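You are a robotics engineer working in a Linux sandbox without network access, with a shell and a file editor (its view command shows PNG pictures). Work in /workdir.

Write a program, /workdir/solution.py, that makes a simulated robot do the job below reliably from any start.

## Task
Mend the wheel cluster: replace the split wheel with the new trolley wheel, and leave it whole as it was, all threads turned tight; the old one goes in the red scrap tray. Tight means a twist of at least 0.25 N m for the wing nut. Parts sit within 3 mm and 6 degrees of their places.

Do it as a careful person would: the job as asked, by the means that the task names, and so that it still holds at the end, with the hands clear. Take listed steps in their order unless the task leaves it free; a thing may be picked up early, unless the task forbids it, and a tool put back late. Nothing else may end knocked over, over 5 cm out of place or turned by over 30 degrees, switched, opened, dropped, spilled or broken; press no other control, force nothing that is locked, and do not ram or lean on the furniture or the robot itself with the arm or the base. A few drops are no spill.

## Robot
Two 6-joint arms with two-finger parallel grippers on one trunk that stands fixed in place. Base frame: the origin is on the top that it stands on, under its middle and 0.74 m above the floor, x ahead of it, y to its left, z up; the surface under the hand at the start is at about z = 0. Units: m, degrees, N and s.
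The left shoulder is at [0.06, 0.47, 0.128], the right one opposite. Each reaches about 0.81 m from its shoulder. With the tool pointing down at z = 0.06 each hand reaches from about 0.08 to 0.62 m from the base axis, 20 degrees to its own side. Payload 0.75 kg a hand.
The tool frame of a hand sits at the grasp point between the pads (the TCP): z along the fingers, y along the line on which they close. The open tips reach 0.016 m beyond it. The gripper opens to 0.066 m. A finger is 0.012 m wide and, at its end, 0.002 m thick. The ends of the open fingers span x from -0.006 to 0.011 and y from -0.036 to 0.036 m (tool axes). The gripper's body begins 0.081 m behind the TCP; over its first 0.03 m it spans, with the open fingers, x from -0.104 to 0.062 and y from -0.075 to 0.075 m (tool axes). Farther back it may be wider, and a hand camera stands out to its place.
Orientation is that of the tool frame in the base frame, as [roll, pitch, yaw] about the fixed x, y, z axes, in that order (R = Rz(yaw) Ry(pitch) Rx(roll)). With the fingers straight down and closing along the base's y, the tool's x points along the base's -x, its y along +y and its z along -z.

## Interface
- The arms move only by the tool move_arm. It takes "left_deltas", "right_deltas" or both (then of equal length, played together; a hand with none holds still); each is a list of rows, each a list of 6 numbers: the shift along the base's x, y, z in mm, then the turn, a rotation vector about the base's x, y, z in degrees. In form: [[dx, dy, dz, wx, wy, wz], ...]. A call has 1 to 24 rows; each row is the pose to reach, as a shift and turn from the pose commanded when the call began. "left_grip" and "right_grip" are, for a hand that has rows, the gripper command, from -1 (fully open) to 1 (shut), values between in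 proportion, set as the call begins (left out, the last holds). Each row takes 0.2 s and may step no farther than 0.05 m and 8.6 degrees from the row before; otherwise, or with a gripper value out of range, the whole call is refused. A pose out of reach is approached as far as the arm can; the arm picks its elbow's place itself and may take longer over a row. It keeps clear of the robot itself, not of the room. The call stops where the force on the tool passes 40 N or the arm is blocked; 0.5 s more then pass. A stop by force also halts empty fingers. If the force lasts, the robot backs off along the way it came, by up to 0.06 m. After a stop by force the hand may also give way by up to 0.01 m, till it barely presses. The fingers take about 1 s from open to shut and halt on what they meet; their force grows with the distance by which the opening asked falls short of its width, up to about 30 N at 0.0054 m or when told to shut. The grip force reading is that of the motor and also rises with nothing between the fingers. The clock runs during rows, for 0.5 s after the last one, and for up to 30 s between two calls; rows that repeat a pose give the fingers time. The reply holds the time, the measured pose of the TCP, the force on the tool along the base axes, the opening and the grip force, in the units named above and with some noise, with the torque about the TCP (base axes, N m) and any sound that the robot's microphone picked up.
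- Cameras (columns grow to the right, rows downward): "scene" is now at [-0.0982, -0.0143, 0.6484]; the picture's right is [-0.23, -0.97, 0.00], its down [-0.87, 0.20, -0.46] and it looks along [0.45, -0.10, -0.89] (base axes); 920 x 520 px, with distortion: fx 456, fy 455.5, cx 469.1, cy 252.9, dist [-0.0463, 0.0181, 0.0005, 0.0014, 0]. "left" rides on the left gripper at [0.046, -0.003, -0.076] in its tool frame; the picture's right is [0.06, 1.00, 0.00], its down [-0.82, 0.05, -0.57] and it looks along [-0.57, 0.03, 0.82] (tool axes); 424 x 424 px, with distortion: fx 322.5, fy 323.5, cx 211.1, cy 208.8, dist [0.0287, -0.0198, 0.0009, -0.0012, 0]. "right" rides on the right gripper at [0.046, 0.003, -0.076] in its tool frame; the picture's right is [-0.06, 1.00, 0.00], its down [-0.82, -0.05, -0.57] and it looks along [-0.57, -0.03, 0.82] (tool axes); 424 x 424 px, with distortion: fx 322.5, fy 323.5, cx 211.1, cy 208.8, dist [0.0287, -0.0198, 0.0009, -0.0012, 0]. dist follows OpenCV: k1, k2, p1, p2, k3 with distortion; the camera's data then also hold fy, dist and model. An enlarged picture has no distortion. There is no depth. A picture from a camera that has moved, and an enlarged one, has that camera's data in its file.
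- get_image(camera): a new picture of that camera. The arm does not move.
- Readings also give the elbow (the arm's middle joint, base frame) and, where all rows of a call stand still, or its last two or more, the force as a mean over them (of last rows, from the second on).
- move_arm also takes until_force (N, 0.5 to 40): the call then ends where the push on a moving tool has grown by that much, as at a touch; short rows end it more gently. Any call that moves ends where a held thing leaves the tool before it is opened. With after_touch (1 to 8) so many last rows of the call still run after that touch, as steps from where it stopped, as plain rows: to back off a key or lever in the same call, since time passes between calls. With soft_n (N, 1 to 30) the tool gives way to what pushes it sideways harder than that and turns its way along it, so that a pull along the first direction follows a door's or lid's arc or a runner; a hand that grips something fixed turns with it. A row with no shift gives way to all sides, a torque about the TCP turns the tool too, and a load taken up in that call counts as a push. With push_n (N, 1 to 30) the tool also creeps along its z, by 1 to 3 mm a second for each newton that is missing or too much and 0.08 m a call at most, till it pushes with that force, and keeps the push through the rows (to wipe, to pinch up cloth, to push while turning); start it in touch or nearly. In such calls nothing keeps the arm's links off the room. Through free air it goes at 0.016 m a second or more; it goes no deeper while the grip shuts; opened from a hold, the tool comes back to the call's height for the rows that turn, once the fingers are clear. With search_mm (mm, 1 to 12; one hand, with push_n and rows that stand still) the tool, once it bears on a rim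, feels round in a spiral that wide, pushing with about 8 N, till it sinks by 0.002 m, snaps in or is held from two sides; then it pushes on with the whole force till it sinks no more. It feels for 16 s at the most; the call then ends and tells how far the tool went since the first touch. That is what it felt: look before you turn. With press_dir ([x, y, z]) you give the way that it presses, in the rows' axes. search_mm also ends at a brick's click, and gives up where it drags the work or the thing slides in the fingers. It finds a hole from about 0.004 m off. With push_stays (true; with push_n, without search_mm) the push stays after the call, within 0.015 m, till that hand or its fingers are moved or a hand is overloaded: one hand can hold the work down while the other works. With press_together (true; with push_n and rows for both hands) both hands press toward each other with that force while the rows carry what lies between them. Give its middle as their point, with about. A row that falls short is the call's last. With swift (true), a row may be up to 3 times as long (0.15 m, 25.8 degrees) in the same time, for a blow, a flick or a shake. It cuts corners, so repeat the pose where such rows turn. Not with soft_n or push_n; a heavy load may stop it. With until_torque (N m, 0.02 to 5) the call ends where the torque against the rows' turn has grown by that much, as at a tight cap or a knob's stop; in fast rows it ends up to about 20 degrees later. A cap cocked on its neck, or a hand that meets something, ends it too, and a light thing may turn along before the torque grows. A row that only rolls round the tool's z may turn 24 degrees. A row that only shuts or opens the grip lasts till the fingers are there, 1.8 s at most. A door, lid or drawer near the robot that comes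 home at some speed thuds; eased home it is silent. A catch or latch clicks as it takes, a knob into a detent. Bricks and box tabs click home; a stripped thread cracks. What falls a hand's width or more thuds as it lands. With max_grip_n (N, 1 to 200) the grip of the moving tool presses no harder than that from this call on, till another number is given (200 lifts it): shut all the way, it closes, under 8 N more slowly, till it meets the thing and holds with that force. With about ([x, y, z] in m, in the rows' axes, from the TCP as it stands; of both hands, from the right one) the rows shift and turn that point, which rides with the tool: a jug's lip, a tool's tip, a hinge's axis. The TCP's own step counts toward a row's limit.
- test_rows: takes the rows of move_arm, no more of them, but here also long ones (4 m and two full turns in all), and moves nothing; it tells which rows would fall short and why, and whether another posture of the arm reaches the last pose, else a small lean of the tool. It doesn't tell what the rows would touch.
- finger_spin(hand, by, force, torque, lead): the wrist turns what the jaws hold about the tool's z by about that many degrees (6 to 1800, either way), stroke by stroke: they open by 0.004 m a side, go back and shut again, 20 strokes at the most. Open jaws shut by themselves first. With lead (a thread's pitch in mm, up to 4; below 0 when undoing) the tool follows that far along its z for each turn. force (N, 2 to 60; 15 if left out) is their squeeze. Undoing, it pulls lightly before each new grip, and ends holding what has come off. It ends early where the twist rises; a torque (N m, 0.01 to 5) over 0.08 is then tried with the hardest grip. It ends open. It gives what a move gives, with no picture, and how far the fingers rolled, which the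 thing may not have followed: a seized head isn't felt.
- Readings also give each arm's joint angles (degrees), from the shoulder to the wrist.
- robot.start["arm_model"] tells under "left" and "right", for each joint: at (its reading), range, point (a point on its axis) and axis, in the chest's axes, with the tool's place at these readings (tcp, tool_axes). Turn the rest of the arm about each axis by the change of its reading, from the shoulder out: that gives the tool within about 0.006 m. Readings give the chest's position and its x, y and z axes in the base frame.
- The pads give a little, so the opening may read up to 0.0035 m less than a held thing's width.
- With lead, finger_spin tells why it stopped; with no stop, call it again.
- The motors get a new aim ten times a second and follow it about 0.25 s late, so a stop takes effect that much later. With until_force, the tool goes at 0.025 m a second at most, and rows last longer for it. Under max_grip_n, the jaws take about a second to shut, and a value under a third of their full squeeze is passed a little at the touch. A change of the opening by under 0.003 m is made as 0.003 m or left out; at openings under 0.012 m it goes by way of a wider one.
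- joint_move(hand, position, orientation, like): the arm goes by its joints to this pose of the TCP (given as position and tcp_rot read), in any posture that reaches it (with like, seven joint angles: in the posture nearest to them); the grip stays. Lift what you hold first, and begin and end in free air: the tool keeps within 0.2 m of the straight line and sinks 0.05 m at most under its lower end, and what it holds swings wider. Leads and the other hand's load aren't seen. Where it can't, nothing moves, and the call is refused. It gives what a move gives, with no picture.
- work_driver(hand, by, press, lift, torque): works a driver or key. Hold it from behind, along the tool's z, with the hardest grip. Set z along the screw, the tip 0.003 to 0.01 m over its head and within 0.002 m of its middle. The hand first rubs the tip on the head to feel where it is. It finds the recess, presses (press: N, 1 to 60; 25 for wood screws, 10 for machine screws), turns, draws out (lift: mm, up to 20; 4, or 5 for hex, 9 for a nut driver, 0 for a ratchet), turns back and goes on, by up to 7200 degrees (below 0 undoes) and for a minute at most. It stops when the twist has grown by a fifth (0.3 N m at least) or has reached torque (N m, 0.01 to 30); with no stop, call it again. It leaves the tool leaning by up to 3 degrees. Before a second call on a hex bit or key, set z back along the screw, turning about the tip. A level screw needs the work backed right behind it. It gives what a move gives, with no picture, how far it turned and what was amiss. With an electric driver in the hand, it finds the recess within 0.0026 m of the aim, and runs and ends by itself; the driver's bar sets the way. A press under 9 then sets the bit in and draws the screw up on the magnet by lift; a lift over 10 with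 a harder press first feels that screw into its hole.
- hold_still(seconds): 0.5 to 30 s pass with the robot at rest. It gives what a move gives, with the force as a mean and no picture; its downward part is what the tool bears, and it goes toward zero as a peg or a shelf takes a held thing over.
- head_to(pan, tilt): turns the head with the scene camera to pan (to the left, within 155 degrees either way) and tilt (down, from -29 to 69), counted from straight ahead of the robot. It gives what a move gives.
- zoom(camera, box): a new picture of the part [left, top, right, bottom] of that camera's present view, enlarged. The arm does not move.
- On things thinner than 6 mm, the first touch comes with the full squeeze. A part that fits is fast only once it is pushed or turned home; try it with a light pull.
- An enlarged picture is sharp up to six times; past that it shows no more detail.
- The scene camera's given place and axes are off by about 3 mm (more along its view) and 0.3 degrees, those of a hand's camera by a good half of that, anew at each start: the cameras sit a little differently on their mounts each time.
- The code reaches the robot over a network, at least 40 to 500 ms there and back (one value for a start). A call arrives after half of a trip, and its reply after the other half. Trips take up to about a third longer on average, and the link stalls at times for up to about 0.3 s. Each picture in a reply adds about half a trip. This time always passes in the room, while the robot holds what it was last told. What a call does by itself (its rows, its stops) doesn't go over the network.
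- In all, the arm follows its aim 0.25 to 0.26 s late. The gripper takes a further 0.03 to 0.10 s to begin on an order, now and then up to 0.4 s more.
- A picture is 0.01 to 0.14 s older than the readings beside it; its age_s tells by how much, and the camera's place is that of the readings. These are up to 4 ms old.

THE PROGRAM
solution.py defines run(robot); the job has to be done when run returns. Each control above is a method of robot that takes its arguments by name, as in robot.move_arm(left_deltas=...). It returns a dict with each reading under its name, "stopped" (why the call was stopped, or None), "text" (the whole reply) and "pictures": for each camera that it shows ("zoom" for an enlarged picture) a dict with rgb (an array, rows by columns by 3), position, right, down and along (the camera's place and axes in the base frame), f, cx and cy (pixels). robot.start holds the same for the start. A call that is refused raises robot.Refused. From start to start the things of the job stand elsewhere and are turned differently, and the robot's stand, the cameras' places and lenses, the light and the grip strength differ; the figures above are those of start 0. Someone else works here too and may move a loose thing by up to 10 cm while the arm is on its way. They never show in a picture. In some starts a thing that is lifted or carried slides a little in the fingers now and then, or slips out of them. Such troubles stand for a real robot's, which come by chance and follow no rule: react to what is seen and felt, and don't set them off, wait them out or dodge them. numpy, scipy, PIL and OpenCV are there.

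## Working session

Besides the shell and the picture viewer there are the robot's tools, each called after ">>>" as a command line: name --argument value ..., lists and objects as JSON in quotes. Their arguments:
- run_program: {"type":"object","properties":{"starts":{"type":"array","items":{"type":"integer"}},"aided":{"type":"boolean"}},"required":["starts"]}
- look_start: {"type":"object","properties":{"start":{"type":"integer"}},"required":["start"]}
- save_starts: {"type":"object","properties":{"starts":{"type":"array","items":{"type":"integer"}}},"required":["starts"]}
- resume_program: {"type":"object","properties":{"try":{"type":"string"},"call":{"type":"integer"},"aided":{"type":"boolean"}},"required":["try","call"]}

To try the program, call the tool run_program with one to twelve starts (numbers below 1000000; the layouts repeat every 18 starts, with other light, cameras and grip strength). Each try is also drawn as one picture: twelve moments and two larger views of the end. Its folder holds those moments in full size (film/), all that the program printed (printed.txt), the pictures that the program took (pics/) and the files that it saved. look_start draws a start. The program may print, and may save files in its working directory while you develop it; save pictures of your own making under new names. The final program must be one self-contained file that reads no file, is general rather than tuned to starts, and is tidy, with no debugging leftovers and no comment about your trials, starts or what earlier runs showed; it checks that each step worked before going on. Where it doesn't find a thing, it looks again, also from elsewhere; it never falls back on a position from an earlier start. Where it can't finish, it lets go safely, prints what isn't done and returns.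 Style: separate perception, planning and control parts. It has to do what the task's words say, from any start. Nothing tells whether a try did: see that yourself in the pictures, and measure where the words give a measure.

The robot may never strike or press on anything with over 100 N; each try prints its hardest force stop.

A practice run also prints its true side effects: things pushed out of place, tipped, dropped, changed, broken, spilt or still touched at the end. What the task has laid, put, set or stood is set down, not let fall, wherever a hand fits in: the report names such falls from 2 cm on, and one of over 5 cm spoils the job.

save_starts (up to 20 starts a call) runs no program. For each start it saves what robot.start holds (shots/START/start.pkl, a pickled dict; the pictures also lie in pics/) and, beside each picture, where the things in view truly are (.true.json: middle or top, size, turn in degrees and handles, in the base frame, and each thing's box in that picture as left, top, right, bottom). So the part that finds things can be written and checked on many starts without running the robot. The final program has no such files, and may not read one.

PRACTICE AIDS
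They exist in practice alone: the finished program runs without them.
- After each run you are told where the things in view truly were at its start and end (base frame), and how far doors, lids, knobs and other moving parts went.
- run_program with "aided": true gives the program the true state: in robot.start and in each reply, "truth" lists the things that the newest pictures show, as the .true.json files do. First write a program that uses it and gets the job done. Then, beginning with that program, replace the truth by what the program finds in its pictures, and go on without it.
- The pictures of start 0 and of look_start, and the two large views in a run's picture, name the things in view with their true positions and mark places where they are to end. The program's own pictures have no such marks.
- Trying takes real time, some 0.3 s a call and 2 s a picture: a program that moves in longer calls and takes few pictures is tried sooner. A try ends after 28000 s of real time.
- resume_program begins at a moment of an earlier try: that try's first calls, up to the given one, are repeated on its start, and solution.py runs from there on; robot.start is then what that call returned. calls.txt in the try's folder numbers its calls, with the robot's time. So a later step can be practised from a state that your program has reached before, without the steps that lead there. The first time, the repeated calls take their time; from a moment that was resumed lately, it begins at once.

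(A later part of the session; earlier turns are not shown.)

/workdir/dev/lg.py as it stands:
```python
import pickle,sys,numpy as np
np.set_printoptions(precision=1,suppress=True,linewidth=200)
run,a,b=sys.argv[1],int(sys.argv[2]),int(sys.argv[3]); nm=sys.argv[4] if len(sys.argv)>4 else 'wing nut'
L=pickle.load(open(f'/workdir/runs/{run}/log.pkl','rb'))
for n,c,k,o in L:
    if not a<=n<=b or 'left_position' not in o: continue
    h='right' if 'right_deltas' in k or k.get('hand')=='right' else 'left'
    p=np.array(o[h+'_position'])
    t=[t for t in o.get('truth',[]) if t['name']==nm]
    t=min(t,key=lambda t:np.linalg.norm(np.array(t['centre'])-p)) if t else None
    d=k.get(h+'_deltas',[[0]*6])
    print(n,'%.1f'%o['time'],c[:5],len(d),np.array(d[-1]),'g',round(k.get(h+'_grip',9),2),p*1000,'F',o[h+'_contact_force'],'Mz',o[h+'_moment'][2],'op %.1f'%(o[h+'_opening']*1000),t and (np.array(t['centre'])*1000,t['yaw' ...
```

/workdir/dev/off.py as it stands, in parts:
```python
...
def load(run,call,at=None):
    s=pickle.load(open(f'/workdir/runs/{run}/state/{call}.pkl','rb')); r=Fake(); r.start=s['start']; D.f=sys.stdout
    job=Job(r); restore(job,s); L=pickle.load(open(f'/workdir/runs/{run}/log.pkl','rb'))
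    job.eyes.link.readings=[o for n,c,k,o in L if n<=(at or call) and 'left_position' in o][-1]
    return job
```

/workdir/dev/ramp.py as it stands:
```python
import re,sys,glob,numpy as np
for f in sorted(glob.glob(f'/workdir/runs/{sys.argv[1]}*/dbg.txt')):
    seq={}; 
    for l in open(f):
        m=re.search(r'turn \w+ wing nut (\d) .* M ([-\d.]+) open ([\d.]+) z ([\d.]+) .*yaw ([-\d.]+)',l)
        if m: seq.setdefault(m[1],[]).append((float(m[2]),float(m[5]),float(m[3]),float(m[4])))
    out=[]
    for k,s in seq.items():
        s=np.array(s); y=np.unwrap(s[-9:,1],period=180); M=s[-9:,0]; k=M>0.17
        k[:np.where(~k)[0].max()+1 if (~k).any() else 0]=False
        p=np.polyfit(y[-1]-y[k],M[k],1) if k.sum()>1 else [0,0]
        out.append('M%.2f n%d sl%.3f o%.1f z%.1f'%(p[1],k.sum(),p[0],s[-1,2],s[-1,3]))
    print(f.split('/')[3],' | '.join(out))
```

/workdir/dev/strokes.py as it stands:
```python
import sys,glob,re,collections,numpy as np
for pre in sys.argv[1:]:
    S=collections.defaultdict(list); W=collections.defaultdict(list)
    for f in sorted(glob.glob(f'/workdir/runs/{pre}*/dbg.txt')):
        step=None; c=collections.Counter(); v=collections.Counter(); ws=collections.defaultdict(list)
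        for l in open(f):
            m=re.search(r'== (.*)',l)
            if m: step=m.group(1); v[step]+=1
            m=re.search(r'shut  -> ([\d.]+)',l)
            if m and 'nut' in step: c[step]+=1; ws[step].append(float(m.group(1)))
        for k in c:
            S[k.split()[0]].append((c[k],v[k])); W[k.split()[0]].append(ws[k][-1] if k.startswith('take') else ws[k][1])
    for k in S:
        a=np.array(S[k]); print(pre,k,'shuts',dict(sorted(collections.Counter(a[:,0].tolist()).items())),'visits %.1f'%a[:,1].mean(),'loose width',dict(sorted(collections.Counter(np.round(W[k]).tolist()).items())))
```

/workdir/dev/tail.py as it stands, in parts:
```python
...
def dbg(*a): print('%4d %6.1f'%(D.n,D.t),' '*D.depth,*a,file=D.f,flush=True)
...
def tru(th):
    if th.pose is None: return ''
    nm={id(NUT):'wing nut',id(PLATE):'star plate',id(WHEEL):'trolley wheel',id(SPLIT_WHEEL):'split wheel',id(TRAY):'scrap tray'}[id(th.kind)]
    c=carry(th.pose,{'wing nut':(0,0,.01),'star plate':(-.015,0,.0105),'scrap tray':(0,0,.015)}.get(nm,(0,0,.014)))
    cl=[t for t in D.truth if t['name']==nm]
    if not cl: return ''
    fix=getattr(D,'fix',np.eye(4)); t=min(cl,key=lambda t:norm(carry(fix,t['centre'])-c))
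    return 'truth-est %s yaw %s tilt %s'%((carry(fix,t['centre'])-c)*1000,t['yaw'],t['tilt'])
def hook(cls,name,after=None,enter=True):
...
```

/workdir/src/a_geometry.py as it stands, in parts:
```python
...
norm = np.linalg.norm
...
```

```bash
cd /workdir; python3 dev/strokes.py 030; python3 dev/ramp.py 030 | cut -c1-200; grep -n '== tighten wing nut 3' runs/030_start2027/dbg.txt | head -12 | tr '\n' ' '; grep -n '!!' runs/030_start2027/dbg.txt | head -3;  grep -n '!!\|STOP' runs/030_start2029/dbg.txt runs/030_start2034/dbg.txt | cut -c1-230
```

```text
030 take shuts {13: 36} visits 5.1 loose width {34.0: 18, 35.0: 18}
030 tighten shuts {14: 33, 16: 2, 50: 1} visits 6.9 loose width {34.0: 20, 35.0: 15, 36.0: 1}
030_start2024 M0.54 n5 sl0.021 o34.8 z83.6 | M0.54 n6 sl0.018 o34.8 z83.7 | M0.54 n6 sl0.020 o34.4 z83.4
030_start2025 M0.53 n6 sl0.019 o35.0 z84.1 | M0.51 n4 sl0.027 o34.8 z83.9 | M0.54 n6 sl0.018 o34.9 z83.1
030_start2026 M0.53 n6 sl0.015 o34.9 z83.8 | M0.52 n6 sl0.018 o34.9 z83.8 | M0.56 n6 sl0.022 o34.9 z83.6
 ** On entry to DLASCL parameter number  4 had an illegal value
 ** On entry to DLASCL parameter number  4 had an illegal value
 ** On entry to DLASCL parameter number  4 had an illegal value
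 ** On entry to DLASCL parameter number  4 had an illegal value
 ** On entry to DLASCL parameter number  5 had an illegal value
 ** On entry to DLASCL parameter number  4 had an illegal value
612: 730 1504.3  == tighten wing nut 3 641: 758 1558.7  == tighten wing nut 3 660: 790 1626.6  == tighten wing nut 3 679: 815 1683.5  == tighten wing nut 3 715: 851 1735.5  == tighten wing nut 3 733: 870 1764.4  == tighten wing nut 3 751: 887 1790.0  == tighten wing nut 3 769: 902 1811.2  == tighten wing nut 3 789: 919 1836.5  == tighten wing nut 3 807: 938 1864.9  == tighten wing nut 3 825: 951 1883.7  == tighten wing nut 3 843: 969 1911.0  == tighten wing nut 3 768: 901 1809.9   !! turn right wing nut 3 33.8 Trouble the fingers slipped off its wings
860: 986 1935.2   !! turn right wing nut 3 33.5 Trouble the fingers slipped off its wings
899:1016 1977.5   !! turn right wing nut 3 34.4 Trouble the fingers slipped off its wings
runs/030_start2029/dbg.txt:257: 292  615.4   STOP move_arm stopped in row 6 (left hand): the held thing left the tool; the commanded pose is now the measured one 
runs/030_start2029/dbg.txt:258: 295  620.2   STOP move_arm stopped in row 4 (left hand): the force on the tool passed its limit at 40 N (the readings are from after the stop); the commanded pose is now the measured one 
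runs/030_start2029/dbg.txt:260: 295  620.2   !! put left (240.0 270.0 0.0 h0.0 l0.0) (240.6 272.8 22.7 h-104.6 l0.7) Trouble something lies in its way
runs/030_start2029/dbg.txt:592: 661 1288.4   !! track left wing nut 3 Lost it is not where it was
runs/030_start2034/dbg.txt:605: 668 1577.6   STOP move_arm stopped in row 4 (left hand): the force on the tool passed its limit at 40 N (the readings are from after the stop); the commanded pose is now the measured one 
runs/030_start2034/dbg.txt:606: 668 1577.6   !! settle (269.2 14.6 94.0 h31.0 l0.8) 0.0 Stopped stopped in row 4 (left hand): the force on the tool passed its limit at 40 N (the readings are from after the stop); the commanded pos
numpy/lib/_polynomial_impl.py:674: RuntimeWarning: invalid value encountered in divide
  lhs /= scale
Traceback (most recent call last):
  File "/workdir/dev/ramp.py", line 11, in <module>
    p=np.polyfit(y[-1]-y[k],M[k],1) if k.sum()>1 else [0,0]
      ~~~~~~~~~~^^^^^^^^^^^^^^^^^^^
numpy.linalg.LinAlgError: SVD did not converge in Linear Least Squares
```

```bash
cd /workdir && sed -n 679,900p runs/030_start2027/dbg.txt | grep 'turn\|track\|shut\|!!\|STOP\|settle' | grep -v 'settle.*) 0.0 ->' | sed 's/right wing nut 3//; s/truth-est//' | cut -c1-170 | head -90
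```

```text
 818 1691.5   track  -> (320.8 -35.8 66.8 h149.4 l0.0) [-0.2  0.5 -0.8] yaw 59.0 tilt 0
 820 1696.1   settle (320.8 -35.8 85.1 h-30.6 l0.0) -> [-0.2  0.1 -0.6]
 821 1697.3   shut  -> 36.3
 822 1699.9   turn  -95.0 -> False j6 -95.4 M 0.07 open 36.3 z 85.4 F [2.2 7.  4.1]  [-0.2  0.5 -0.1] yaw -121.0 tilt 0
 824 1704.9   shut  -> 36.3
 825 1705.8   turn  69.4 -> False j6 69.1 M 0.04 open 36.3 z 85.4 F [-1.  -2.7 -0.6]  [-0.2  0.5 -0.1] yaw -136.0 tilt 0
 826 1706.8   turn  54.1 -> False j6 54.0 M 0.05 open 36.3 z 85.4 F [-5.4 -9.4 -1. ]  [-0.2  0.5 -0. ] yaw -151.0 tilt 0
 827 1707.8   turn  39.0 -> False j6 38.4 M 0.08 open 36.3 z 85.3 F [-3.6 -6.3  0.9]  [-0.2  0.5  0. ] yaw -167.0 tilt 0
 828 1708.8   turn  24.4 -> False j6 24.0 M 0.06 open 36.3 z 85.2 F [2.  4.8 4.9]  [-0.2  0.5 -0.9] yaw 179.0 tilt 0
 829 1709.8   turn  9.6 -> False j6 9.3 M 0.07 open 36.3 z 85.2 F [-3.9 -7.4  0.1]  [-0.2  0.5 -0.9] yaw 164.0 tilt 0
 830 1710.7   turn  -5.0 -> False j6 -5.4 M 0.07 open 36.3 z 85.2 F [ 0.  -0.4  2. ]  [-0.2  0.5 -0.8] yaw 149.0 tilt 0
 831 1711.7   turn  -19.7 -> False j6 -20.1 M 0.10 open 36.3 z 85.1 F [-4.5 -8.   0.5]  [-0.2  0.5 -0.8] yaw 135.0 tilt 0
 832 1712.7   turn  -33.4 -> False j6 -33.8 M 0.08 open 36.3 z 85.1 F [-3.2 -5.3 -0.4]  [-0.2  0.5 -0.7] yaw 121.0 tilt 0
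 833 1713.7   turn  -47.5 -> False j6 -47.8 M 0.10 open 36.3 z 85.1 F [-0.7 -0.3  1. ]  [-0.2  0.5 -0.7] yaw 107.0 tilt 0
 834 1714.7   turn  -61.2 -> False j6 -61.6 M 0.08 open 36.3 z 85.0 F [-2.8 -3.4 -0.4]  [-0.2  0.5 -0.6] yaw 93.0 tilt 0
 835 1715.6   turn  -75.2 -> False j6 -75.7 M 0.05 open 36.3 z 85.0 F [0.7 0.5 0. ]  [-0.2  0.5 -0.6] yaw 79.0 tilt 0
 836 1716.6   turn  -90.2 -> False j6 -90.2 M 0.13 open 36.3 z 85.0 F [-2.3 -2.9 -0.1]  [-0.2  0.5 -0.5] yaw 65.0 tilt 0
 837 1717.5   turn  -95.0 -> False j6 -95.3 M 0.12 open 36.3 z 85.0 F [3.8 4.7 3.4]  [-0.2  0.5 -0.5] yaw 59.0 tilt 0
 839 1722.2   shut  -> 36.3
 840 1723.1   turn  71.9 -> False j6 72.3 M 0.30 open 36.3 z 85.1 F [-2.  -5.4 -0.4]  [-0.2  0.5 -0.5] yaw 47.0 tilt 0
 841 1724.2   turn  65.7 -> False j6 66.3 M 0.41 open 36.5 z 85.1 F [-1.1 -2.5  0.1]  [-0.2  0.5 -0.5] yaw 42.0 tilt 0
 842 1725.2   turn  63.3 -> False j6 64.3 M 0.43 open 36.3 z 85.2 F [-0.9 -2.2 -0.7]  [-0.2  0.5 -0.4] yaw 41.0 tilt 0
 843 1726.1   turn  61.3 -> False j6 62.5 M 0.45 open 36.3 z 85.4 F [ 1.6  2.6 -0.4]  [-0.2  0.5 -0.4] yaw 40.0 tilt 0
 844 1727.0   turn  59.5 -> False j6 60.7 M 0.48 open 36.3 z 85.3 F [2.  3.  1.1]  [-0.2  0.5 -0.4] yaw 40.0 tilt 0
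 845 1728.2   turn  57.7 -> False j6 58.8 M 0.47 open 36.3 z 85.2 F [-0.2 -0.2 -1. ]  [-0.2  0.5 -0.4] yaw 39.0 tilt 0
 846 1729.2   turn  55.8 -> False j6 56.4 M 0.36 open 36.1 z 84.8 F [0.8 1.1 0.2]  [-0.2  0.5 -0.4] yaw 38.0 tilt 0
 847 1730.1   turn  53.4 -> False j6 53.7 M 0.28 open 36.1 z 84.9 F [2.9 6.5 3.8]  [-0.2  0.5 -0.4] yaw 38.0 tilt 0
 848 1731.1   turn  47.7 -> False j6 47.8 M 0.16 open 35.5 z 84.9 F [1.  4.8 1.4]  [-0.2  0.5 -0.4] yaw 38.0 tilt 0
 849 1732.0   turn  38.5 -> False j6 39.1 M 0.32 open 33.1 z 85.2 F [2.2 3.2 0.2]  [-0.2  0.5 -0.4] yaw 39.0 tilt 0
 853 1737.7   track  -> (320.6 -36.0 65.4 h129.0 l0.0) [ 0.   0.7 -0.4] yaw 39.0 tilt 0
 855 1741.1   track  -> (320.7 -35.9 65.4 h128.9 l0.0) [-0.1  0.6 -0.4] yaw 39.0 tilt 0
 863 1755.3   settle (320.7 -35.9 84.0 h-51.1 l0.0) -> [0.4 0.7 0. ]
 864 1756.6   shut  -> 36.3
 865 1757.6   turn  54.7 -> False j6 55.4 M 0.34 open 36.3 z 83.4 F [4.6 7.5 2. ]  [-0.1  0.6 -0.3] yaw 38.0 tilt 0
 866 1758.5   turn  50.1 -> False j6 50.6 M 0.30 open 35.3 z 83.3 F [ 1.6  4.6 -0.7]  [-0.1  0.6 -0.3] yaw 38.0 tilt 0
 867 1759.6   turn  44.6 -> False j6 44.9 M 0.24 open 34.8 z 83.5 F [-2.1  0.7 -1. ]  [-0.1  0.6 -0.3] yaw 38.0 tilt 0
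 868 1760.6   turn  37.2 -> False j6 38.7 M 0.46 open 32.9 z 83.4 F [ 1.5  2.  -3.6]  [-0.1  0.6 -0.3] yaw 38.0 tilt 0
 872 1766.6   track  -> (320.6 -36.0 65.3 h128.8 l0.0) [ 0.   0.7 -0.3] yaw 38.0 tilt 0
 874 1769.9   track  -> (320.6 -35.9 65.3 h128.8 l0.0) [-0.   0.6 -0.3] yaw 38.0 tilt 0
 880 1781.0   settle (320.6 -35.9 83.9 h-51.2 l0.0) -> [0.1 0.1 0.5]
 881 1782.3   shut  -> 36.3
 882 1783.5   turn  56.2 -> False j6 56.9 M 0.39 open 36.3 z 83.6 F [-1.7 -3.8  0.4]  [-0.   0.6 -0.2] yaw 38.0 tilt 0
 883 1784.5   turn  53.3 -> False j6 53.7 M 0.29 open 35.7 z 83.6 F [-1.2 -0.7 -0.3]  [-0.   0.6 -0.2] yaw 38.0 tilt 0
 884 1785.4   turn  48.4 -> False j6 48.7 M 0.29 open 35.3 z 83.6 F [-2.7 -3.9 -3.1]  [-0.   0.6 -0.2] yaw 38.0 tilt 0
 885 1786.5   turn  41.7 -> False j6 41.3 M 0.10 open 34.4 z 83.7 F [ 1.7  4.5 -1.2]  [-0.   0.6 -0.2] yaw 38.0 tilt 0
 889 1792.2   track  -> (320.6 -36.0 65.2 h128.2 l0.0) [ 0.   0.7 -0.2] yaw 38.0 tilt 0
 891 1795.5   track  -> (320.7 -35.9 65.2 h127.9 l0.0) [-0.1  0.6 -0.2] yaw 38.0 tilt 0
 895 1803.5   settle (320.7 -35.9 83.8 h-52.1 l0.0) -> [ 0.3 -0.3 -0.1]
 896 1805.0   shut  -> 36.3
 897 1806.0   turn  55.8 -> False j6 56.5 M 0.38 open 36.3 z 84.2 F [-0.9 -2.5  0.1]  [-0.1  0.6 -0.2] yaw 37.0 tilt 0
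 898 1806.9   turn  52.5 -> False j6 53.2 M 0.35 open 36.1 z 84.2 F [3.6 4.4 1.6]  [-0.1  0.6 -0.1] yaw 37.0 tilt 0
 899 1807.9   turn  48.7 -> False j6 49.1 M 0.29 open 35.3 z 84.1 F [2.7 5.  0.8]  [-0.1  0.6 -0.1] yaw 37.0 tilt 0
 900 1808.9   turn  43.1 -> False j6 43.0 M 0.16 open 34.6 z 84.0 F [1.9 7.7 0.1]  [-0.1  0.6 -0.1] yaw 37.0 tilt 0
 901 1809.9   !! turn  33.8 Trouble the fingers slipped off its wings
 904 1814.1   track  -> (320.5 -35.8 65.1 h134.2 l0.0) [ 0.1  0.5 -0.1] yaw 44.0 tilt 0
 906 1818.0   track  -> (320.6 -35.7 65.1 h134.4 l0.0) [-0.   0.4 -0.1] yaw 44.0 tilt 0
 910 1825.9   settle (320.6 -35.7 83.8 h-45.6 l0.0) -> [ 0.1  0.1 -0.9]
 911 1827.2   shut  -> 36.3
 912 1828.2   turn  60.3 -> False j6 61.5 M 0.45 open 36.5 z 84.0 F [-1.1 -4.1 -0.7]  [-0.   0.4 -0.1] yaw 39.0 tilt 0
 913 1829.1   turn  58.5 -> False j6 59.5 M 0.44 open 36.3 z 84.0 F [3.2 4.7 3.6]  [-0.   0.4 -0. ] yaw 39.0 tilt 0
 914 1830.0   turn  56.5 -> False j6 57.3 M 0.40 open 36.3 z 84.0 F [3.3 4.  2.8]  [-0.   0.4 -0. ] yaw 38.0 tilt 0
 915 1830.9   turn  54.3 -> False j6 54.4 M 0.30 open 36.1 z 84.0 F [2.7 5.1 2.6]  [-0.   0.4 -0. ] yaw 38.0 tilt 0
 916 1831.9   turn  49.4 -> False j6 50.0 M 0.25 open 35.3 z 83.9 F [ 1.4  2.1 -0.3]  [-0.   0.4 -0. ] yaw 38.0 tilt 0
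 917 1832.9   turn  42.5 -> False j6 42.6 M 0.16 open 34.4 z 84.1 F [0.6 3.7 0.3]  [-0.   0.4 -0. ] yaw 38.0 tilt 0
 921 1838.8   track  -> (320.5 -35.9 65.0 h128.6 l0.0) [0.1 0.6 0. ] yaw 38.0 tilt 0
 923 1842.0   track  -> (320.6 -35.8 65.0 h128.5 l0.0) [-0.   0.5  0. ] yaw 38.0 tilt 0
 931 1856.5   settle (320.6 -35.8 83.7 h-51.5 l0.0) -> [-0.1 -0.5  0.7]
 932 1857.6   shut  -> 36.3
 933 1858.5   turn  55.8 -> False j6 56.5 M 0.35 open 36.3 z 82.9 F [2.5 3.  0.1]  [-0.   0.5  0. ] yaw 38.0 tilt 0
 934 1859.5   turn  51.5 -> False j6 52.0 M 0.27 open 35.9 z 83.0 F [ 1.7  2.6 -0.7]  [-0.   0.5  0. ] yaw 38.0 tilt 0
 935 1860.4   turn  45.6 -> False j6 45.8 M 0.25 open 35.0 z 82.9 F [ 0.7  1.3 -0.4]  [-0.   0.5  0. ] yaw 38.0 tilt 0
 936 1861.4   turn  37.8 -> False j6 38.5 M 0.38 open 32.9 z 83.0 F [ 0.9  2.1 -2. ]  [-0.   0.5  0. ] yaw 38.0 tilt 0
 940 1867.1   track  -> (320.5 -35.9 65.0 h128.5 l0.0) [ 0.1  0.6 -0. ] yaw 38.0 tilt 0
 942 1870.3   track  -> (320.6 -35.8 65.0 h128.5 l0.0) [0.  0.5 0. ] yaw 38.0 tilt 0
 944 1875.3   settle (320.6 -35.8 83.7 h-51.5 l0.0) -> [ 0.4 -0.2  0.5]
 945 1876.4   shut  -> 36.3
 946 1877.3   turn  55.1 -> False j6 55.7 M 0.34 open 36.3 z 83.3 F [0.9 2.4 0.9]  [0.  0.5 0. ] yaw 38.0 tilt 0
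 947 1878.3   turn  50.4 -> False j6 50.8 M 0.28 open 35.5 z 83.3 F [0.4 0.8 0. ]  [0.  0.5 0. ] yaw 38.0 tilt 0
 948 1879.2   turn  44.4 -> False j6 44.7 M 0.24 open 34.8 z 83.3 F [-2.6 -2.1 -4. ]  [0.  0.5 0. ] yaw 38.0 tilt 0
 949 1880.1   turn  36.7 -> False j6 37.7 M 0.49 open 32.7 z 83.3 F [-0.1 -0.1 -0.2]  [0.  0.5 0. ] yaw 38.0 tilt 0
 953 1885.9   track  -> (320.6 -35.9 65.0 h128.4 l0.0) [ 0.   0.6 -0. ] yaw 38.0 tilt 0
 955 1889.4   track  -> (320.6 -35.8 65.0 h128.6 l0.0) [0.  0.5 0. ] yaw 38.0 tilt 0
 962 1902.1   settle (320.6 -35.8 83.7 h-51.4 l0.0) -> [-0.3  0.3 -0. ]
 963 1903.8   shut  -> 36.3
 964 1904.7   turn  55.4 -> False j6 56.1 M 0.37 open 35.7 z 84.0 F [-0.4 -0.5  0.1]  [0.  0.5 0. ] yaw 38.0 tilt 0
 965 1905.6   turn  51.7 -> False j6 52.4 M 0.32 open 35.5 z 83.7 F [-0.7  0.3 -0.1]  [0.  0.5 0. ] yaw 38.0 tilt 0
 966 1906.6   turn  47.2 -> False j6 47.5 M 0.22 open 35.2 z 83.7 F [-1.2 -1.6 -3.8]  [0.  0.5 0. ] yaw 38.0 tilt 0
 967 1907.5   turn  39.8 -> False j6 40.0 M 0.24 open 34.0 z 83.9 F [ 0.   3.1 -7.7]  [0.  0.5 0. ] yaw 37.0 tilt 0
 971 1913.2   track  -> (320.6 -35.9 65.0 h128.0 l0.0) [ 0.   0.6 -0. ] yaw 38.0 tilt 0
 973 1916.5   track  -> (320.6 -35.8 65.0 h128.0 l0.0) [0.  0.5 0. ] yaw 38.0 tilt 0
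```

```bash
cd /workdir && sed -n 250,275p runs/030_start2029/dbg.txt | cut -c1-190; python3 dev/lg.py 030_start2029 288 300 "star plate" | cut -c1-230;  sed -n 598,615p runs/030_start2034/dbg.txt | cut -c1-190; python3 dev/lg.py 030_start2034 660 672 | cut -c1-230
```

```text
 289  596.6  cluster 0.96 116 [-0.1 -0.  -0.5] [0.14, -0.04, -0.01]
 289  596.6  locate 0.99 209 (239.2 63.3 80.0 h0.4 l0.7)
 289  596.6  track_held left -> hold (2.5 0.1 22.8 h-120.0 l0.8) (239.2 63.3 80.0 h0.4 l0.7)truth-est [-0.4 -0.7 -0.5] yaw -90.0 tilt 0
 290  613.5  travel left (240.8 272.7 22.8 h-104.6 l0.8) -> (240.6 272.4 66.6 h-104.6 l0.8)
 291  613.5  locate 0.94 220 (239.8 269.6 43.9 h15.5 l0.3)
 291  613.5  track_held left -> hold (2.6 -0.0 22.7 h-120.1 l0.7) (239.8 269.6 43.9 h15.5 l0.3)truth-est [-0.  -0.2 -0.5] yaw -75.0 tilt 1
 291  613.5  put left (240.0 270.0 0.0 h0.0 l0.0) (240.6 272.8 22.7 h-104.6 l0.7)
 292  615.4   STOP move_arm stopped in row 6 (left hand): the held thing left the tool; the commanded pose is now the measured one 
 295  620.2   STOP move_arm stopped in row 4 (left hand): the force on the tool passed its limit at 40 N (the readings are from after the stop); the commanded pose is now the measured one 
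 295  620.2   slide (240.6 272.8 22.7 h-104.6 l0.7) -> False [ -0.9  -0.2 -16.1] F [ 0.1 -1.7  4.9]
 295  620.2   !! put left (240.0 270.0 0.0 h0.0 l0.0) (240.6 272.8 22.7 h-104.6 l0.7) Trouble something lies in its way
 296  621.5  find star plate
 298  623.5   back_off  -> (239.2 275.5 63.1 h-104.7 l1.1)
 299  628.4   travel left (270.0 460.0 290.0 h180.0 l0.0) -> (270.5 458.2 286.3 h-179.9 l1.0)
 302  629.5   locate 1.00 160 (230.3 269.9 -0.3 h14.9 l0.3)
 302  629.5   examine star plate
 303  638.8    travel left (269.6 338.0 133.7 h60.0 l0.0) -> (269.7 338.0 131.9 h60.0 l0.6)
 305  642.8    travel left (174.7 325.5 133.7 h135.0 l0.0) -> (175.8 326.8 134.0 h134.8 l0.2)
 307  646.8    travel left (162.2 230.6 133.7 h-150.0 l0.0) -> (162.0 230.9 131.3 h-150.1 l0.3)
 308  646.8    locate 1.00 457 (230.5 269.9 1.3 h14.9 l0.1)
 308  646.8    locate 1.00 457 (230.5 269.9 1.3 h14.9 l0.1)
 308  646.8   -> (230.5 269.9 1.3 h14.9 l0.0)truth-est [ 0.4  0.3 -0.8] yaw -75.0 tilt 0
 308  646.8  == take off the star plate
 308  646.8  == put the split wheel in the scrap tray
 309  660.7  travel left (270.0 460.0 290.0 h180.0 l0.0) -> (271.2 460.9 288.2 h-179.7 l0.4)
 311  668.4  travel right (169.2 38.3 155.0 h165.0 l0.0) -> (167.7 37.9 164.3 h165.0 l1.1)
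288 596.6 move_ 9 [-0.1  0.2  7.9  0.  -0.   0. ] g 9 [245.1  72.7  98.8] F [-2.4, 5.2, -3.4] Mz -0.01 op 24.6 (array([225.,  65.,  90.]), -90.0, 0) 
290 613.5 move_ 17 [  1.  207.4 -43.9  -0.1   0.9  14.7] g 9 [245.1 279.7  63.7] F [-0.1, -0.9, -0.8] Mz 0.0 op 24.6 (array([227., 268.,  54.]), -75.0, 1) 
292 615.4 move_ 6 [-0.1 -0.  -7.2 -0.  -0.2 -0. ] g 9 [243.2 279.8  53.8] F [0.8, -0.8, -0.9] Mz -0.02 op 0.0 (array([225., 268.,  11.]), -76.0, 0) stopped in row 6 (left hand): the held thing left the tool; the commanded pose is 
293 617.2 move_ 6 [ 2.   0.1 -7.1 -0.6 -0.3 -0.1] g 9 [244.5 280.6  44.6] F [1.2, -0.4, -3.4] Mz 0.0 op 0.0 (array([225., 268.,  11.]), -76.0, 0) 
294 619.0 move_ 6 [ 0.  -0.2 -9.2 -0.   0.  -0.1] g 9 [245.  281.5  36. ] F [3.0, -2.1, 3.1] Mz 0.0 op 0.0 (array([225., 268.,  11.]), -76.0, 0) 
295 620.2 move_ 6 [ 0.  -0.2 -8.6 -0.   0.  -0. ] g 9 [245.9 280.   35.9] F [0.1, -1.7, 4.9] Mz -0.04 op 0.0 (array([227., 266.,  11.]), -76.0, 0) stopped in row 4 (left hand): the force on the tool passed its limit at 40 N (the r
296 621.5 move_ 1 [ 0.  0.  0.  0.  0. -0.] g -0.52 [246.2 280.2  36. ] F [2.8, -1.4, -0.3] Mz -0.02 op 50.2 (array([218., 269.,  11.]), -75.0, 0) 
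297 622.7 move_ 3 [ 0.  0. 30.  0. -0. -0.] g 9 [243.6 283.   59.8] F [0.7, 0.4, -5.7] Mz -0.01 op 50.2 (array([218., 269.,  11.]), -75.0, 0) 
298 623.5 joint 1 [0 0 0 0 0 0] g 9 [243.8 282.9  60.3] F [-1.9, 1.3, -0.7] Mz 0.0 op 50.2 (array([218., 269.,  11.]), -75.0, 0) 
299 628.4 move_ 21 [ 24.8 183.4 226.6  -1.    3.3 -73.8] g -1.0 [271.1 463.2 284.2] F [-0.6, 0.1, -5.0] Mz 0.0 op 66.0 (array([218., 269.,  11.]), -75.0, 0) 
300 629.5 head_ 1 [0 0 0 0 0 0] g 9 [271.1 463.2 284.5] F [-0.7, -0.5, -4.3] Mz 0.03 op 66.0 (array([218., 269.,  11.]), -75.0, 0) 
 658 1558.8  locate 0.98 63 (270.0 16.2 89.4 h31.1 l0.4)
 658 1558.8  track_held left -> hold (2.0 0.1 18.0 h-0.0 l0.9) (270.0 16.2 89.4 h31.1 l0.4)truth-est [-0.3  0.2  0.6] yaw -59.0 tilt 1
 658 1558.8  put left (270.7 15.5 73.0 h-59.9 l0.0) (269.3 14.6 91.0 h31.1 l0.9)
 662 1567.3   settle (269.3 14.6 99.0 h31.1 l0.9) 0.0 -> [-1.2  0.7 -0.9]
 663 1567.3   cluster 0.91 263 [ 0.5  0.  -0.2] [0.04, -0.11, 0.07]
 663 1567.3   locate 1.00 65 (271.6 14.6 82.1 h31.0 l0.4)
 663 1567.3   track_held left -> hold (2.0 0.1 17.9 h-0.0 l0.8) (271.6 14.6 82.1 h31.0 l0.4)truth-est [ 0.2 -0.2  0.9] yaw -59.0 tilt 1
 668 1577.6   STOP move_arm stopped in row 4 (left hand): the force on the tool passed its limit at 40 N (the readings are from after the stop); the commanded pose is now the measured one 
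 668 1577.6   !! settle (269.2 14.6 94.0 h31.0 l0.8) 0.0 Stopped stopped in row 4 (left hand): the force on the tool passed its limit at 40 N (the readings are from after the stop); the comm
 668 1577.6  == tighten wing nut 3
 669 1577.6  cluster 0.90 257 [-0.4 -0.5  0.1] [-0.08, 0.17, 0.02]
 669 1577.6  locate 0.97 64 (270.9 15.5 72.3 h31.5 l0.9)
 669 1577.6  track_held left -> hold (2.0 0.2 17.9 h-0.4 l1.3) (270.9 15.5 72.3 h31.5 l0.9)truth-est [ 0.  -0.1  0.7] yaw -59.0 tilt 0
 671 1581.7  back_off  -> (269.3 15.1 110.7 h31.0 l1.2)
 672 1584.0  travel left (269.3 14.7 91.0 h31.2 l1.3) -> (268.0 16.8 99.0 h31.3 l1.6)
 673 1584.0  cluster 0.90 263 [-0.   0.4 -0.1] [0.04, -0.03, -0.02]
 673 1584.0  locate 0.95 63 (269.4 17.4 81.1 h31.7 l0.9)
 673 1584.0  track_held left -> hold (1.9 0.2 18.0 h-0.4 l1.3) (269.4 17.4 81.1 h31.7 l0.9)truth-est [0.3 0.2 0.9] yaw -59.0 tilt 1
660 1563.7 move_ 4 [-0.  -0.  -0.9  0.1  0.   0. ] g 9 [271.2  18.3 100.8] F [-4.6, 9.3, -4.5] Mz 0.0 op 34.6 (array([270.,  13.,  93.]), -59.0, 1) 
661 1565.4 move_ 4 [-0.   0.1 -0.4 -0.  -0.   0. ] g 9 [271.4  17.8 101.1] F [-0.2, -0.1, -0.8] Mz 0.0 op 34.6 (array([270.,  13.,  93.]), -59.0, 1) 
662 1567.3 move_ 4 [-0.   0.2 -0.5  0.  -0.  -0. ] g 9 [272.   17.7 100.1] F [-1.2, 3.6, -1.0] Mz -0.02 op 34.6 (array([271.,  12.,  92.]), -59.0, 1) 
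664 1570.3 move_ 5 [ 0.2  0.1 -5.4  0.3 -0.2  0. ] g 9 [271.1  18.2  95.3] F [-4.8, 7.8, -3.5] Mz -0.02 op 34.6 (array([270.,  13.,  88.]), -59.0, 1) 
665 1572.1 move_ 4 [ 0.   0.1 -0.3  0.   0.   0. ] g 9 [272.1  18.3  94.8] F [0.4, -1.0, -0.3] Mz 0.0 op 34.6 (array([271.,  13.,  87.]), -59.0, 1) 
666 1573.9 move_ 4 [-0.   0.1 -0.2  0.   0.  -0. ] g 9 [271.6  19.   94.5] F [0.0, -0.2, 0.2] Mz 0.0 op 34.6 (array([271.,  14.,  87.]), -59.0, 1) 
667 1576.0 move_ 4 [-0.1 -0.1 -0.2  0.  -0.   0. ] g 9 [272.4  17.7  95.4] F [3.4, -7.5, 3.0] Mz -0.04 op 34.6 (array([271.,  13.,  88.]), -59.0, 1) 
668 1577.6 move_ 4 [-0.1 -0.1 -0.2  0.   0.   0. ] g 9 [271.1  18.3  90.3] F [3.1, -6.5, -0.4] Mz -0.01 op 34.6 (array([270.,  13.,  83.]), -59.0, 0) stopped in row 4 (left hand): the force on the tool passed its limit at 40 N (th
670 1580.5 move_ 3 [ 0.  0. 30.  0.  0.  0.] g 9 [270.4  19.4 108.9] F [-2.0, 3.4, -5.0] Mz 0.01 op 34.6 (array([269.,  14., 101.]), -59.0, 1) 
671 1581.7 joint 1 [0 0 0 0 0 0] g 9 [271.2  18.6 110.9] F [3.9, -7.9, 3.5] Mz 0.01 op 34.6 (array([270.,  13., 103.]), -59.0, 1) 
672 1584.0 move_ 6 [ 0.8 -1.3 -0.8 -1.4  0.2  0.2] g 9 [269.9  20.2  99.2] F [1.7, -7.2, -2.2] Mz -0.02 op 34.6 (array([269.,  15.,  91.]), -59.0, 1) 
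```

```bash
cd /workdir && cat > dev/snap.py <<'EOF'
import pickle,sys,glob,re,numpy as np
for pre in sys.argv[1:]:
  for d in sorted(glob.glob(f'/workdir/runs/{pre}*')):
    try: L={n:(c,k,o) for n,c,k,o in pickle.load(open(d+'/log.pkl','rb'))}
    except Exception: continue
    out=[]
    for l in open(d+'/dbg.txt'):
        m=re.match(r'\s*(\d+)\s+[\d.]+\s+put (\w+) \(([-\d. ]+) 73.0 ',l)
        if not m: continue
        n=int(m.group(1))+1; h=m.group(2); seq=[]
        while n in L:
            c,k,o=L[n]; n+=1
            if c!='move_arm': continue
            if h+'_grip' in k: break
            p=np.array(o[h+'_position']); t=min((t for t in o['truth'] if t['name']=='wing nut'),key=lambda t:np.linalg.norm(np.array(t['centre'])-p))
            z=round(t['centre'][2]*1000)
            if z<90: seq.append('%d%s'%(z-80,'!' if o['stopped'] else ''))
        out.append(''.join(seq))
    print(d[-13:],' '.join(out))
EOF
python3 dev/snap.py 027 028 030 | paste - - | cut -c1-150; grep -n 'right' runs/030_start2027/dbg.txt | head -12 | cut -c1-150; grep -n 'locate' runs/030_start2027/dbg.txt | sed -n 1,12p | cut -c1-120; cat src/d_arm_model.py | sed -n 60,124p
```

```text
027_start2000 9995895 96999896 697	027_start2001 85 895898988799999985 88998968999996899885978899779899994 899994
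027_start2002 	027_start2003 989994 78999885 96
027_start2004 994956995969999599948899968959979885999999885-25-34-42-50-58-68-69 586 99899598989995 99994	027_start2005 9999699968999695 8994895 95
027_start2006 99889985994 9994 9796886996	027_start2007 98995996 9999995 678995996
027_start2008 98859995 88995 64	027_start2009 78996 995 9984
027_start2010 96998978995 7889784 858894	027_start2011 99795 9888995 995
028_start2012 77767777 5 56	028_start2013 676 766576 686
028_start2014 7 66566576777 88875856	028_start2015 6 7778 7455
028_start2016 77 766 88886666	028_start2017 6766 777777 7
028_start2018 956 66656 87333 66	028_start2019 6 75766 775 666
028_start2020 6 676667 654	028_start2021 97667 66 86667457656
028_start2022 6 6767766587 45567888557877	028_start2023 77 45556 7
030_start2024 87 76776777 6875	030_start2025 66 96556 786
030_start2026 556 55 87	030_start2027 57776 756755567566 6868835
030_start2028 776 956 666777677	030_start2029 666 677 7566
030_start2030 7777666 665755674766 6344677657	030_start2031 6 96877877 7
030_start2032 986677 7777 75556556	030_start2033 65 77777 86
030_start2034 7 56 87783!98557 98557	030_start2035 6 775587 7
175: 215  471.7   travel right (336.1 -29.2 155.0 h-30.0 l0.0) -> (334.5 -30.4 155.3 h-29.9 l0.1)
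178: 217  477.2   travel right (259.0 -37.9 155.0 h-120.0 l0.0) -> (260.1 -37.7 154.1 h-120.1 l0.1)
180: 219  482.9   travel right (227.2 22.5 155.0 h150.0 l0.0) -> (227.3 21.5 159.2 h150.1 l0.2)
182: 221  487.5   travel right (320.6 -35.3 85.0 h-179.9 l0.0) 0.1 -> (320.8 -34.1 116.1 h-179.8 l0.2)
185: 222  487.5   track right wing nut 3 -> (320.5 -35.5 65.0 h-0.1 l0.0)truth-est [ 0.1  0.2 -0. ] yaw -90.0 tilt 0
189: 231  503.7   turn right wing nut 3 84.7 -> False j6 84.8 M -0.01 open 36.3 z 85.2 F [4.6 7.5 0.2] truth-est [0.1 0.2 0.5] yaw 60.0 tilt 0
191: 234  511.1   turn right wing nut 3 84.7 -> False j6 84.6 M -0.03 open 36.3 z 86.6 F [-1.1 -1.6 -0.7] truth-est [ 0.1  0.2 -0.1] yaw -120.0 tilt 0
193: 237  519.0   turn right wing nut 3 84.7 -> False j6 84.7 M -0.02 open 36.3 z 87.6 F [3.5 4.2 0.2] truth-est [0.1 0.2 0.2] yaw 60.0 tilt 0
194: 239  522.5   travel right (321.8 -35.0 87.7 h-29.4 l0.5) 0.1 -> (322.4 -34.7 115.3 h-29.4 l0.4)
197: 241  530.6   travel right (320.5 -35.5 86.2 h149.7 l0.0) 0.1 -> (319.2 -36.5 116.1 h149.8 l0.1)
200: 242  530.6   track right wing nut 3 -> (320.5 -35.3 66.8 h150.7 l0.0)truth-est [ 0.1 -0.   0.2] yaw 61.0 tilt 0
204: 248  541.9   turn right wing nut 3 84.7 -> False j6 84.6 M -0.04 open 36.3 z 88.0 F [4.4 4.6 0.9] truth-est [ 0.1 -0.  -0.4] yaw -120.0 tilt 0
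3:   6   10.1   locate 0.86 257 (290.5 16.6 -0.2 h0.1 l0.2)
6:   8   12.6   locate 1.00 44 (324.1 -351.1 -3.8 h-11.0 l0.0)
9:  11   14.6   locate 0.84 257 (112.8 -186.4 -1.2 h93.6 l1.4)
14:  16   27.5   locate 0.94 219 (344.7 51.6 159.2 h29.9 l0.2)
15:  16   27.5   locate 0.96 482 (288.1 14.1 -0.9 h-1.8 l0.5)
17:  18   33.0   locate 0.97 466 (289.7 15.3 -0.2 h0.2 l0.7)
19:  20   38.7   locate 0.96 454 (291.9 15.8 -0.2 h0.3 l0.1)
22:  22   42.4   locate 1.00 69 (230.0 16.4 65.9 h0.1 l0.5)
35:  40   77.6   locate 0.94 62 (231.0 16.7 66.5 h-164.7 l0.3)
54:  64  131.6   locate 0.99 66 (231.2 16.7 69.7 h16.3 l0.3)
75:  95  197.2   locate 0.96 65 (231.1 16.7 73.2 h-164.0 l0.2)
85: 105  215.3  locate 1.00 66 (230.3 16.5 83.1 h15.9 l1.2)
                break
            jacobian = self.jacobian(joints)
            step = np.degrees(np.linalg.solve(jacobian.T @ jacobian + 1e-5 * np.eye(6), jacobian.T @ error))
            joints += step / max(1, np.abs(step[:5]).max() / 20)
            joints[2] = max(joints[2], self.straight_elbow + 5)
        return joints


class Calibration:
    """Where the tool and its camera truly are for given joint readings.

    The unknowns are six joint offsets, the flex of shoulder and elbow, the place of the arm's
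    foot and the camera's place on its mount. They are fitted to views of the cluster, whose
    frame thereby becomes the world's, and to views of the fingers. What error remains is taken
    up by `correction`, which the latest view of the cluster sets.
    """

    SIGMA = np.r_[np.radians([3, 3, 3, 4, 4, 3, 1.5, 1.5]), spread(8, 0.2), spread(2, 0.3)]

    def __init__(self, chain, mount):
        self.chain, self.given_mount = chain, mount
        self.values = np.zeros(len(self.SIGMA))
        self.views, self.finger_views = [], []
        self.correction = np.eye(4)

    def tool(self, joints):
        return self.correction @ self._tool(joints, self.values)

    @property
    def mount(self):
        return self._mount(self.values)

    def _tool(self, joints, values):
        offsets = values[:6].copy()
        offsets[1:3] += values[6:8] * self.chain.levers(joints)
        return nudge(values[8:14]) @ self.chain.pose(joints + np.degrees(offsets))

    def _mount(self, values):
        return nudge(values[14:]) @ self.given_mount

    def add_view(self, joints, seen, covariance, cluster):
        """seen: the cluster's pose in the camera's frame."""
        floor = np.diag(spread(0.2, 0.06) ** 2)
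        self.views.append((joints, seen, np.linalg.cholesky(inv(covariance + floor)).T, cluster))
        self._solve()

    def add_fingers(self, seen, covariance):
        """seen: the tool's pose in the camera's frame."""
        floor = np.diag(spread(0.3, 0.4) ** 2)
        self.finger_views.append((seen, np.linalg.cholesky(inv(covariance + floor)).T))
        self._solve()

    def _solve(self):
        def misfit(scaled):
            values = scaled * self.SIGMA
            rows = [scaled]
            for joints, seen, weight, cluster in self.views:
                camera = self._tool(joints, values) @ self._mount(values)
                rows.append(weight @ gap(inv(camera @ seen) @ cluster, np.eye(4)))
            for seen, weight in self.finger_views:
                rows.append(weight @ gap(self._mount(values) @ seen, np.eye(4)))
            return np.concatenate(rows)

        result = least_squares(misfit, self.values / self.SIGMA, max_nfev=4)
        self.values = result.x * self.SIGMA
```

```bash
cd /workdir && sed -n 173,186p runs/030_start2027/dbg.txt | cut -c1-150; grep 'shut  ->' -B1 runs/030_start2027/dbg.txt | grep -A1 'settle' | grep -v '^--' | paste - - | awk '{print $1,$6,$(NF-5),$NF}' | head -48 | paste - - - -; ls runs/030_start2027/ov | sed -n '/^021[5-6]/p'
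```

```text
 211  456.7  unscrew wing nut 3
 213  464.4   travel left (270.0 460.0 290.0 h180.0 l0.0) -> (272.6 459.0 286.2 h-179.8 l0.5)
 215  471.7   travel right (336.1 -29.2 155.0 h-30.0 l0.0) -> (334.5 -30.4 155.3 h-29.9 l0.1)
 216  471.7   locate 0.53 123 (334.3 -32.0 156.4 h-30.2 l0.4)
 216  471.7   locate 0.96 479 (299.7 34.3 4.0 h-5.3 l3.5)
 217  477.2   travel right (259.0 -37.9 155.0 h-120.0 l0.0) -> (260.1 -37.7 154.1 h-120.1 l0.1)
 218  477.2   locate 0.96 503 (288.0 15.0 0.7 h0.1 l0.8)
 219  482.9   travel right (227.2 22.5 155.0 h150.0 l0.0) -> (227.3 21.5 159.2 h150.1 l0.2)
 220  482.9   locate 0.97 490 (290.2 16.6 0.0 h0.1 l0.3)
 221  487.5   travel right (320.6 -35.3 85.0 h-179.9 l0.0) 0.1 -> (320.8 -34.1 116.1 h-179.8 l0.2)
 222  487.5   cluster 0.96 329 [-1.7 -1.1  0. ] [-0.04, 0.04, 0.12]
 222  487.5   locate 0.92 61 (320.5 -35.5 65.0 h-0.1 l0.3)
 222  487.5   track right wing nut 3 -> (320.5 -35.5 65.0 h-0.1 l0.0)truth-est [ 0.1  0.2 -0. ] yaw -90.0 tilt 0
 224  491.4   settle (320.5 -35.5 110.0 h179.9 l0.0) 0.0 -> [-0.1  0.2  0.9]
30 85.0 0.3] 35.9	45 85.4 -0.5] 35.2	74 87.5 -1.1] 35.0	100 89.5 0.2] 34.4
128 85.0 -0.7] 36.3	144 85.5 0.2] 35.9	165 87.1 -0.6] 35.7	190 89.1 0.4] 34.6
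229 85.0 ] 36.3	246 86.2 -0.6] 36.3	262 86.6 -0.4] 36.3	276 87.4 0.6] 36.3
301 89.4 0.8] 35.9	335 85.0 -0.5] 24.5	360 55.0 -0.5] 58.9	395 18.5 -0.6] 58.3
435 24.6 0.2] 24.5	472 18.7 -0.3] 34.4	495 90.2 -0.5] 34.8	523 87.7 0.1] 34.6
549 85.2 -0.4] 35.0	563 84.7 -0.7] 35.9	585 84.2 0.5] 35.0	606 18.4 -0.4] 34.8
638 90.2 -0.2] 34.6	663 87.7 0.7] 34.6	685 85.1 0.4] 35.0	698 84.6 0.9] 34.8
720 84.1 ] 35.0	738 16.8 -0.8] 36.3	771 90.2 0.8] 36.3	799 87.7 -0.1] 36.3
820 85.1 -0.6] 36.3	863 84.0 ] 36.3	880 83.9 0.5] 36.3	895 83.8 -0.1] 36.3
910 83.8 -0.9] 36.3	931 83.7 0.7] 36.3	944 83.7 0.5] 36.3	962 83.7 ] 36.3
980 83.7 -0.7] 36.3	993 83.7 -0.1] 36.3	1010 83.7 -0.2] 36.3	1028 83.7 -0.9] 36.3
1047 83.7 0.1] 36.3	1068 83.7 -1.2] 36.3	1088 83.7 -0.3] 36.3	1103 83.7 -0.8] 36.3
0216_loc22.jpg
0216_loc23.jpg
```

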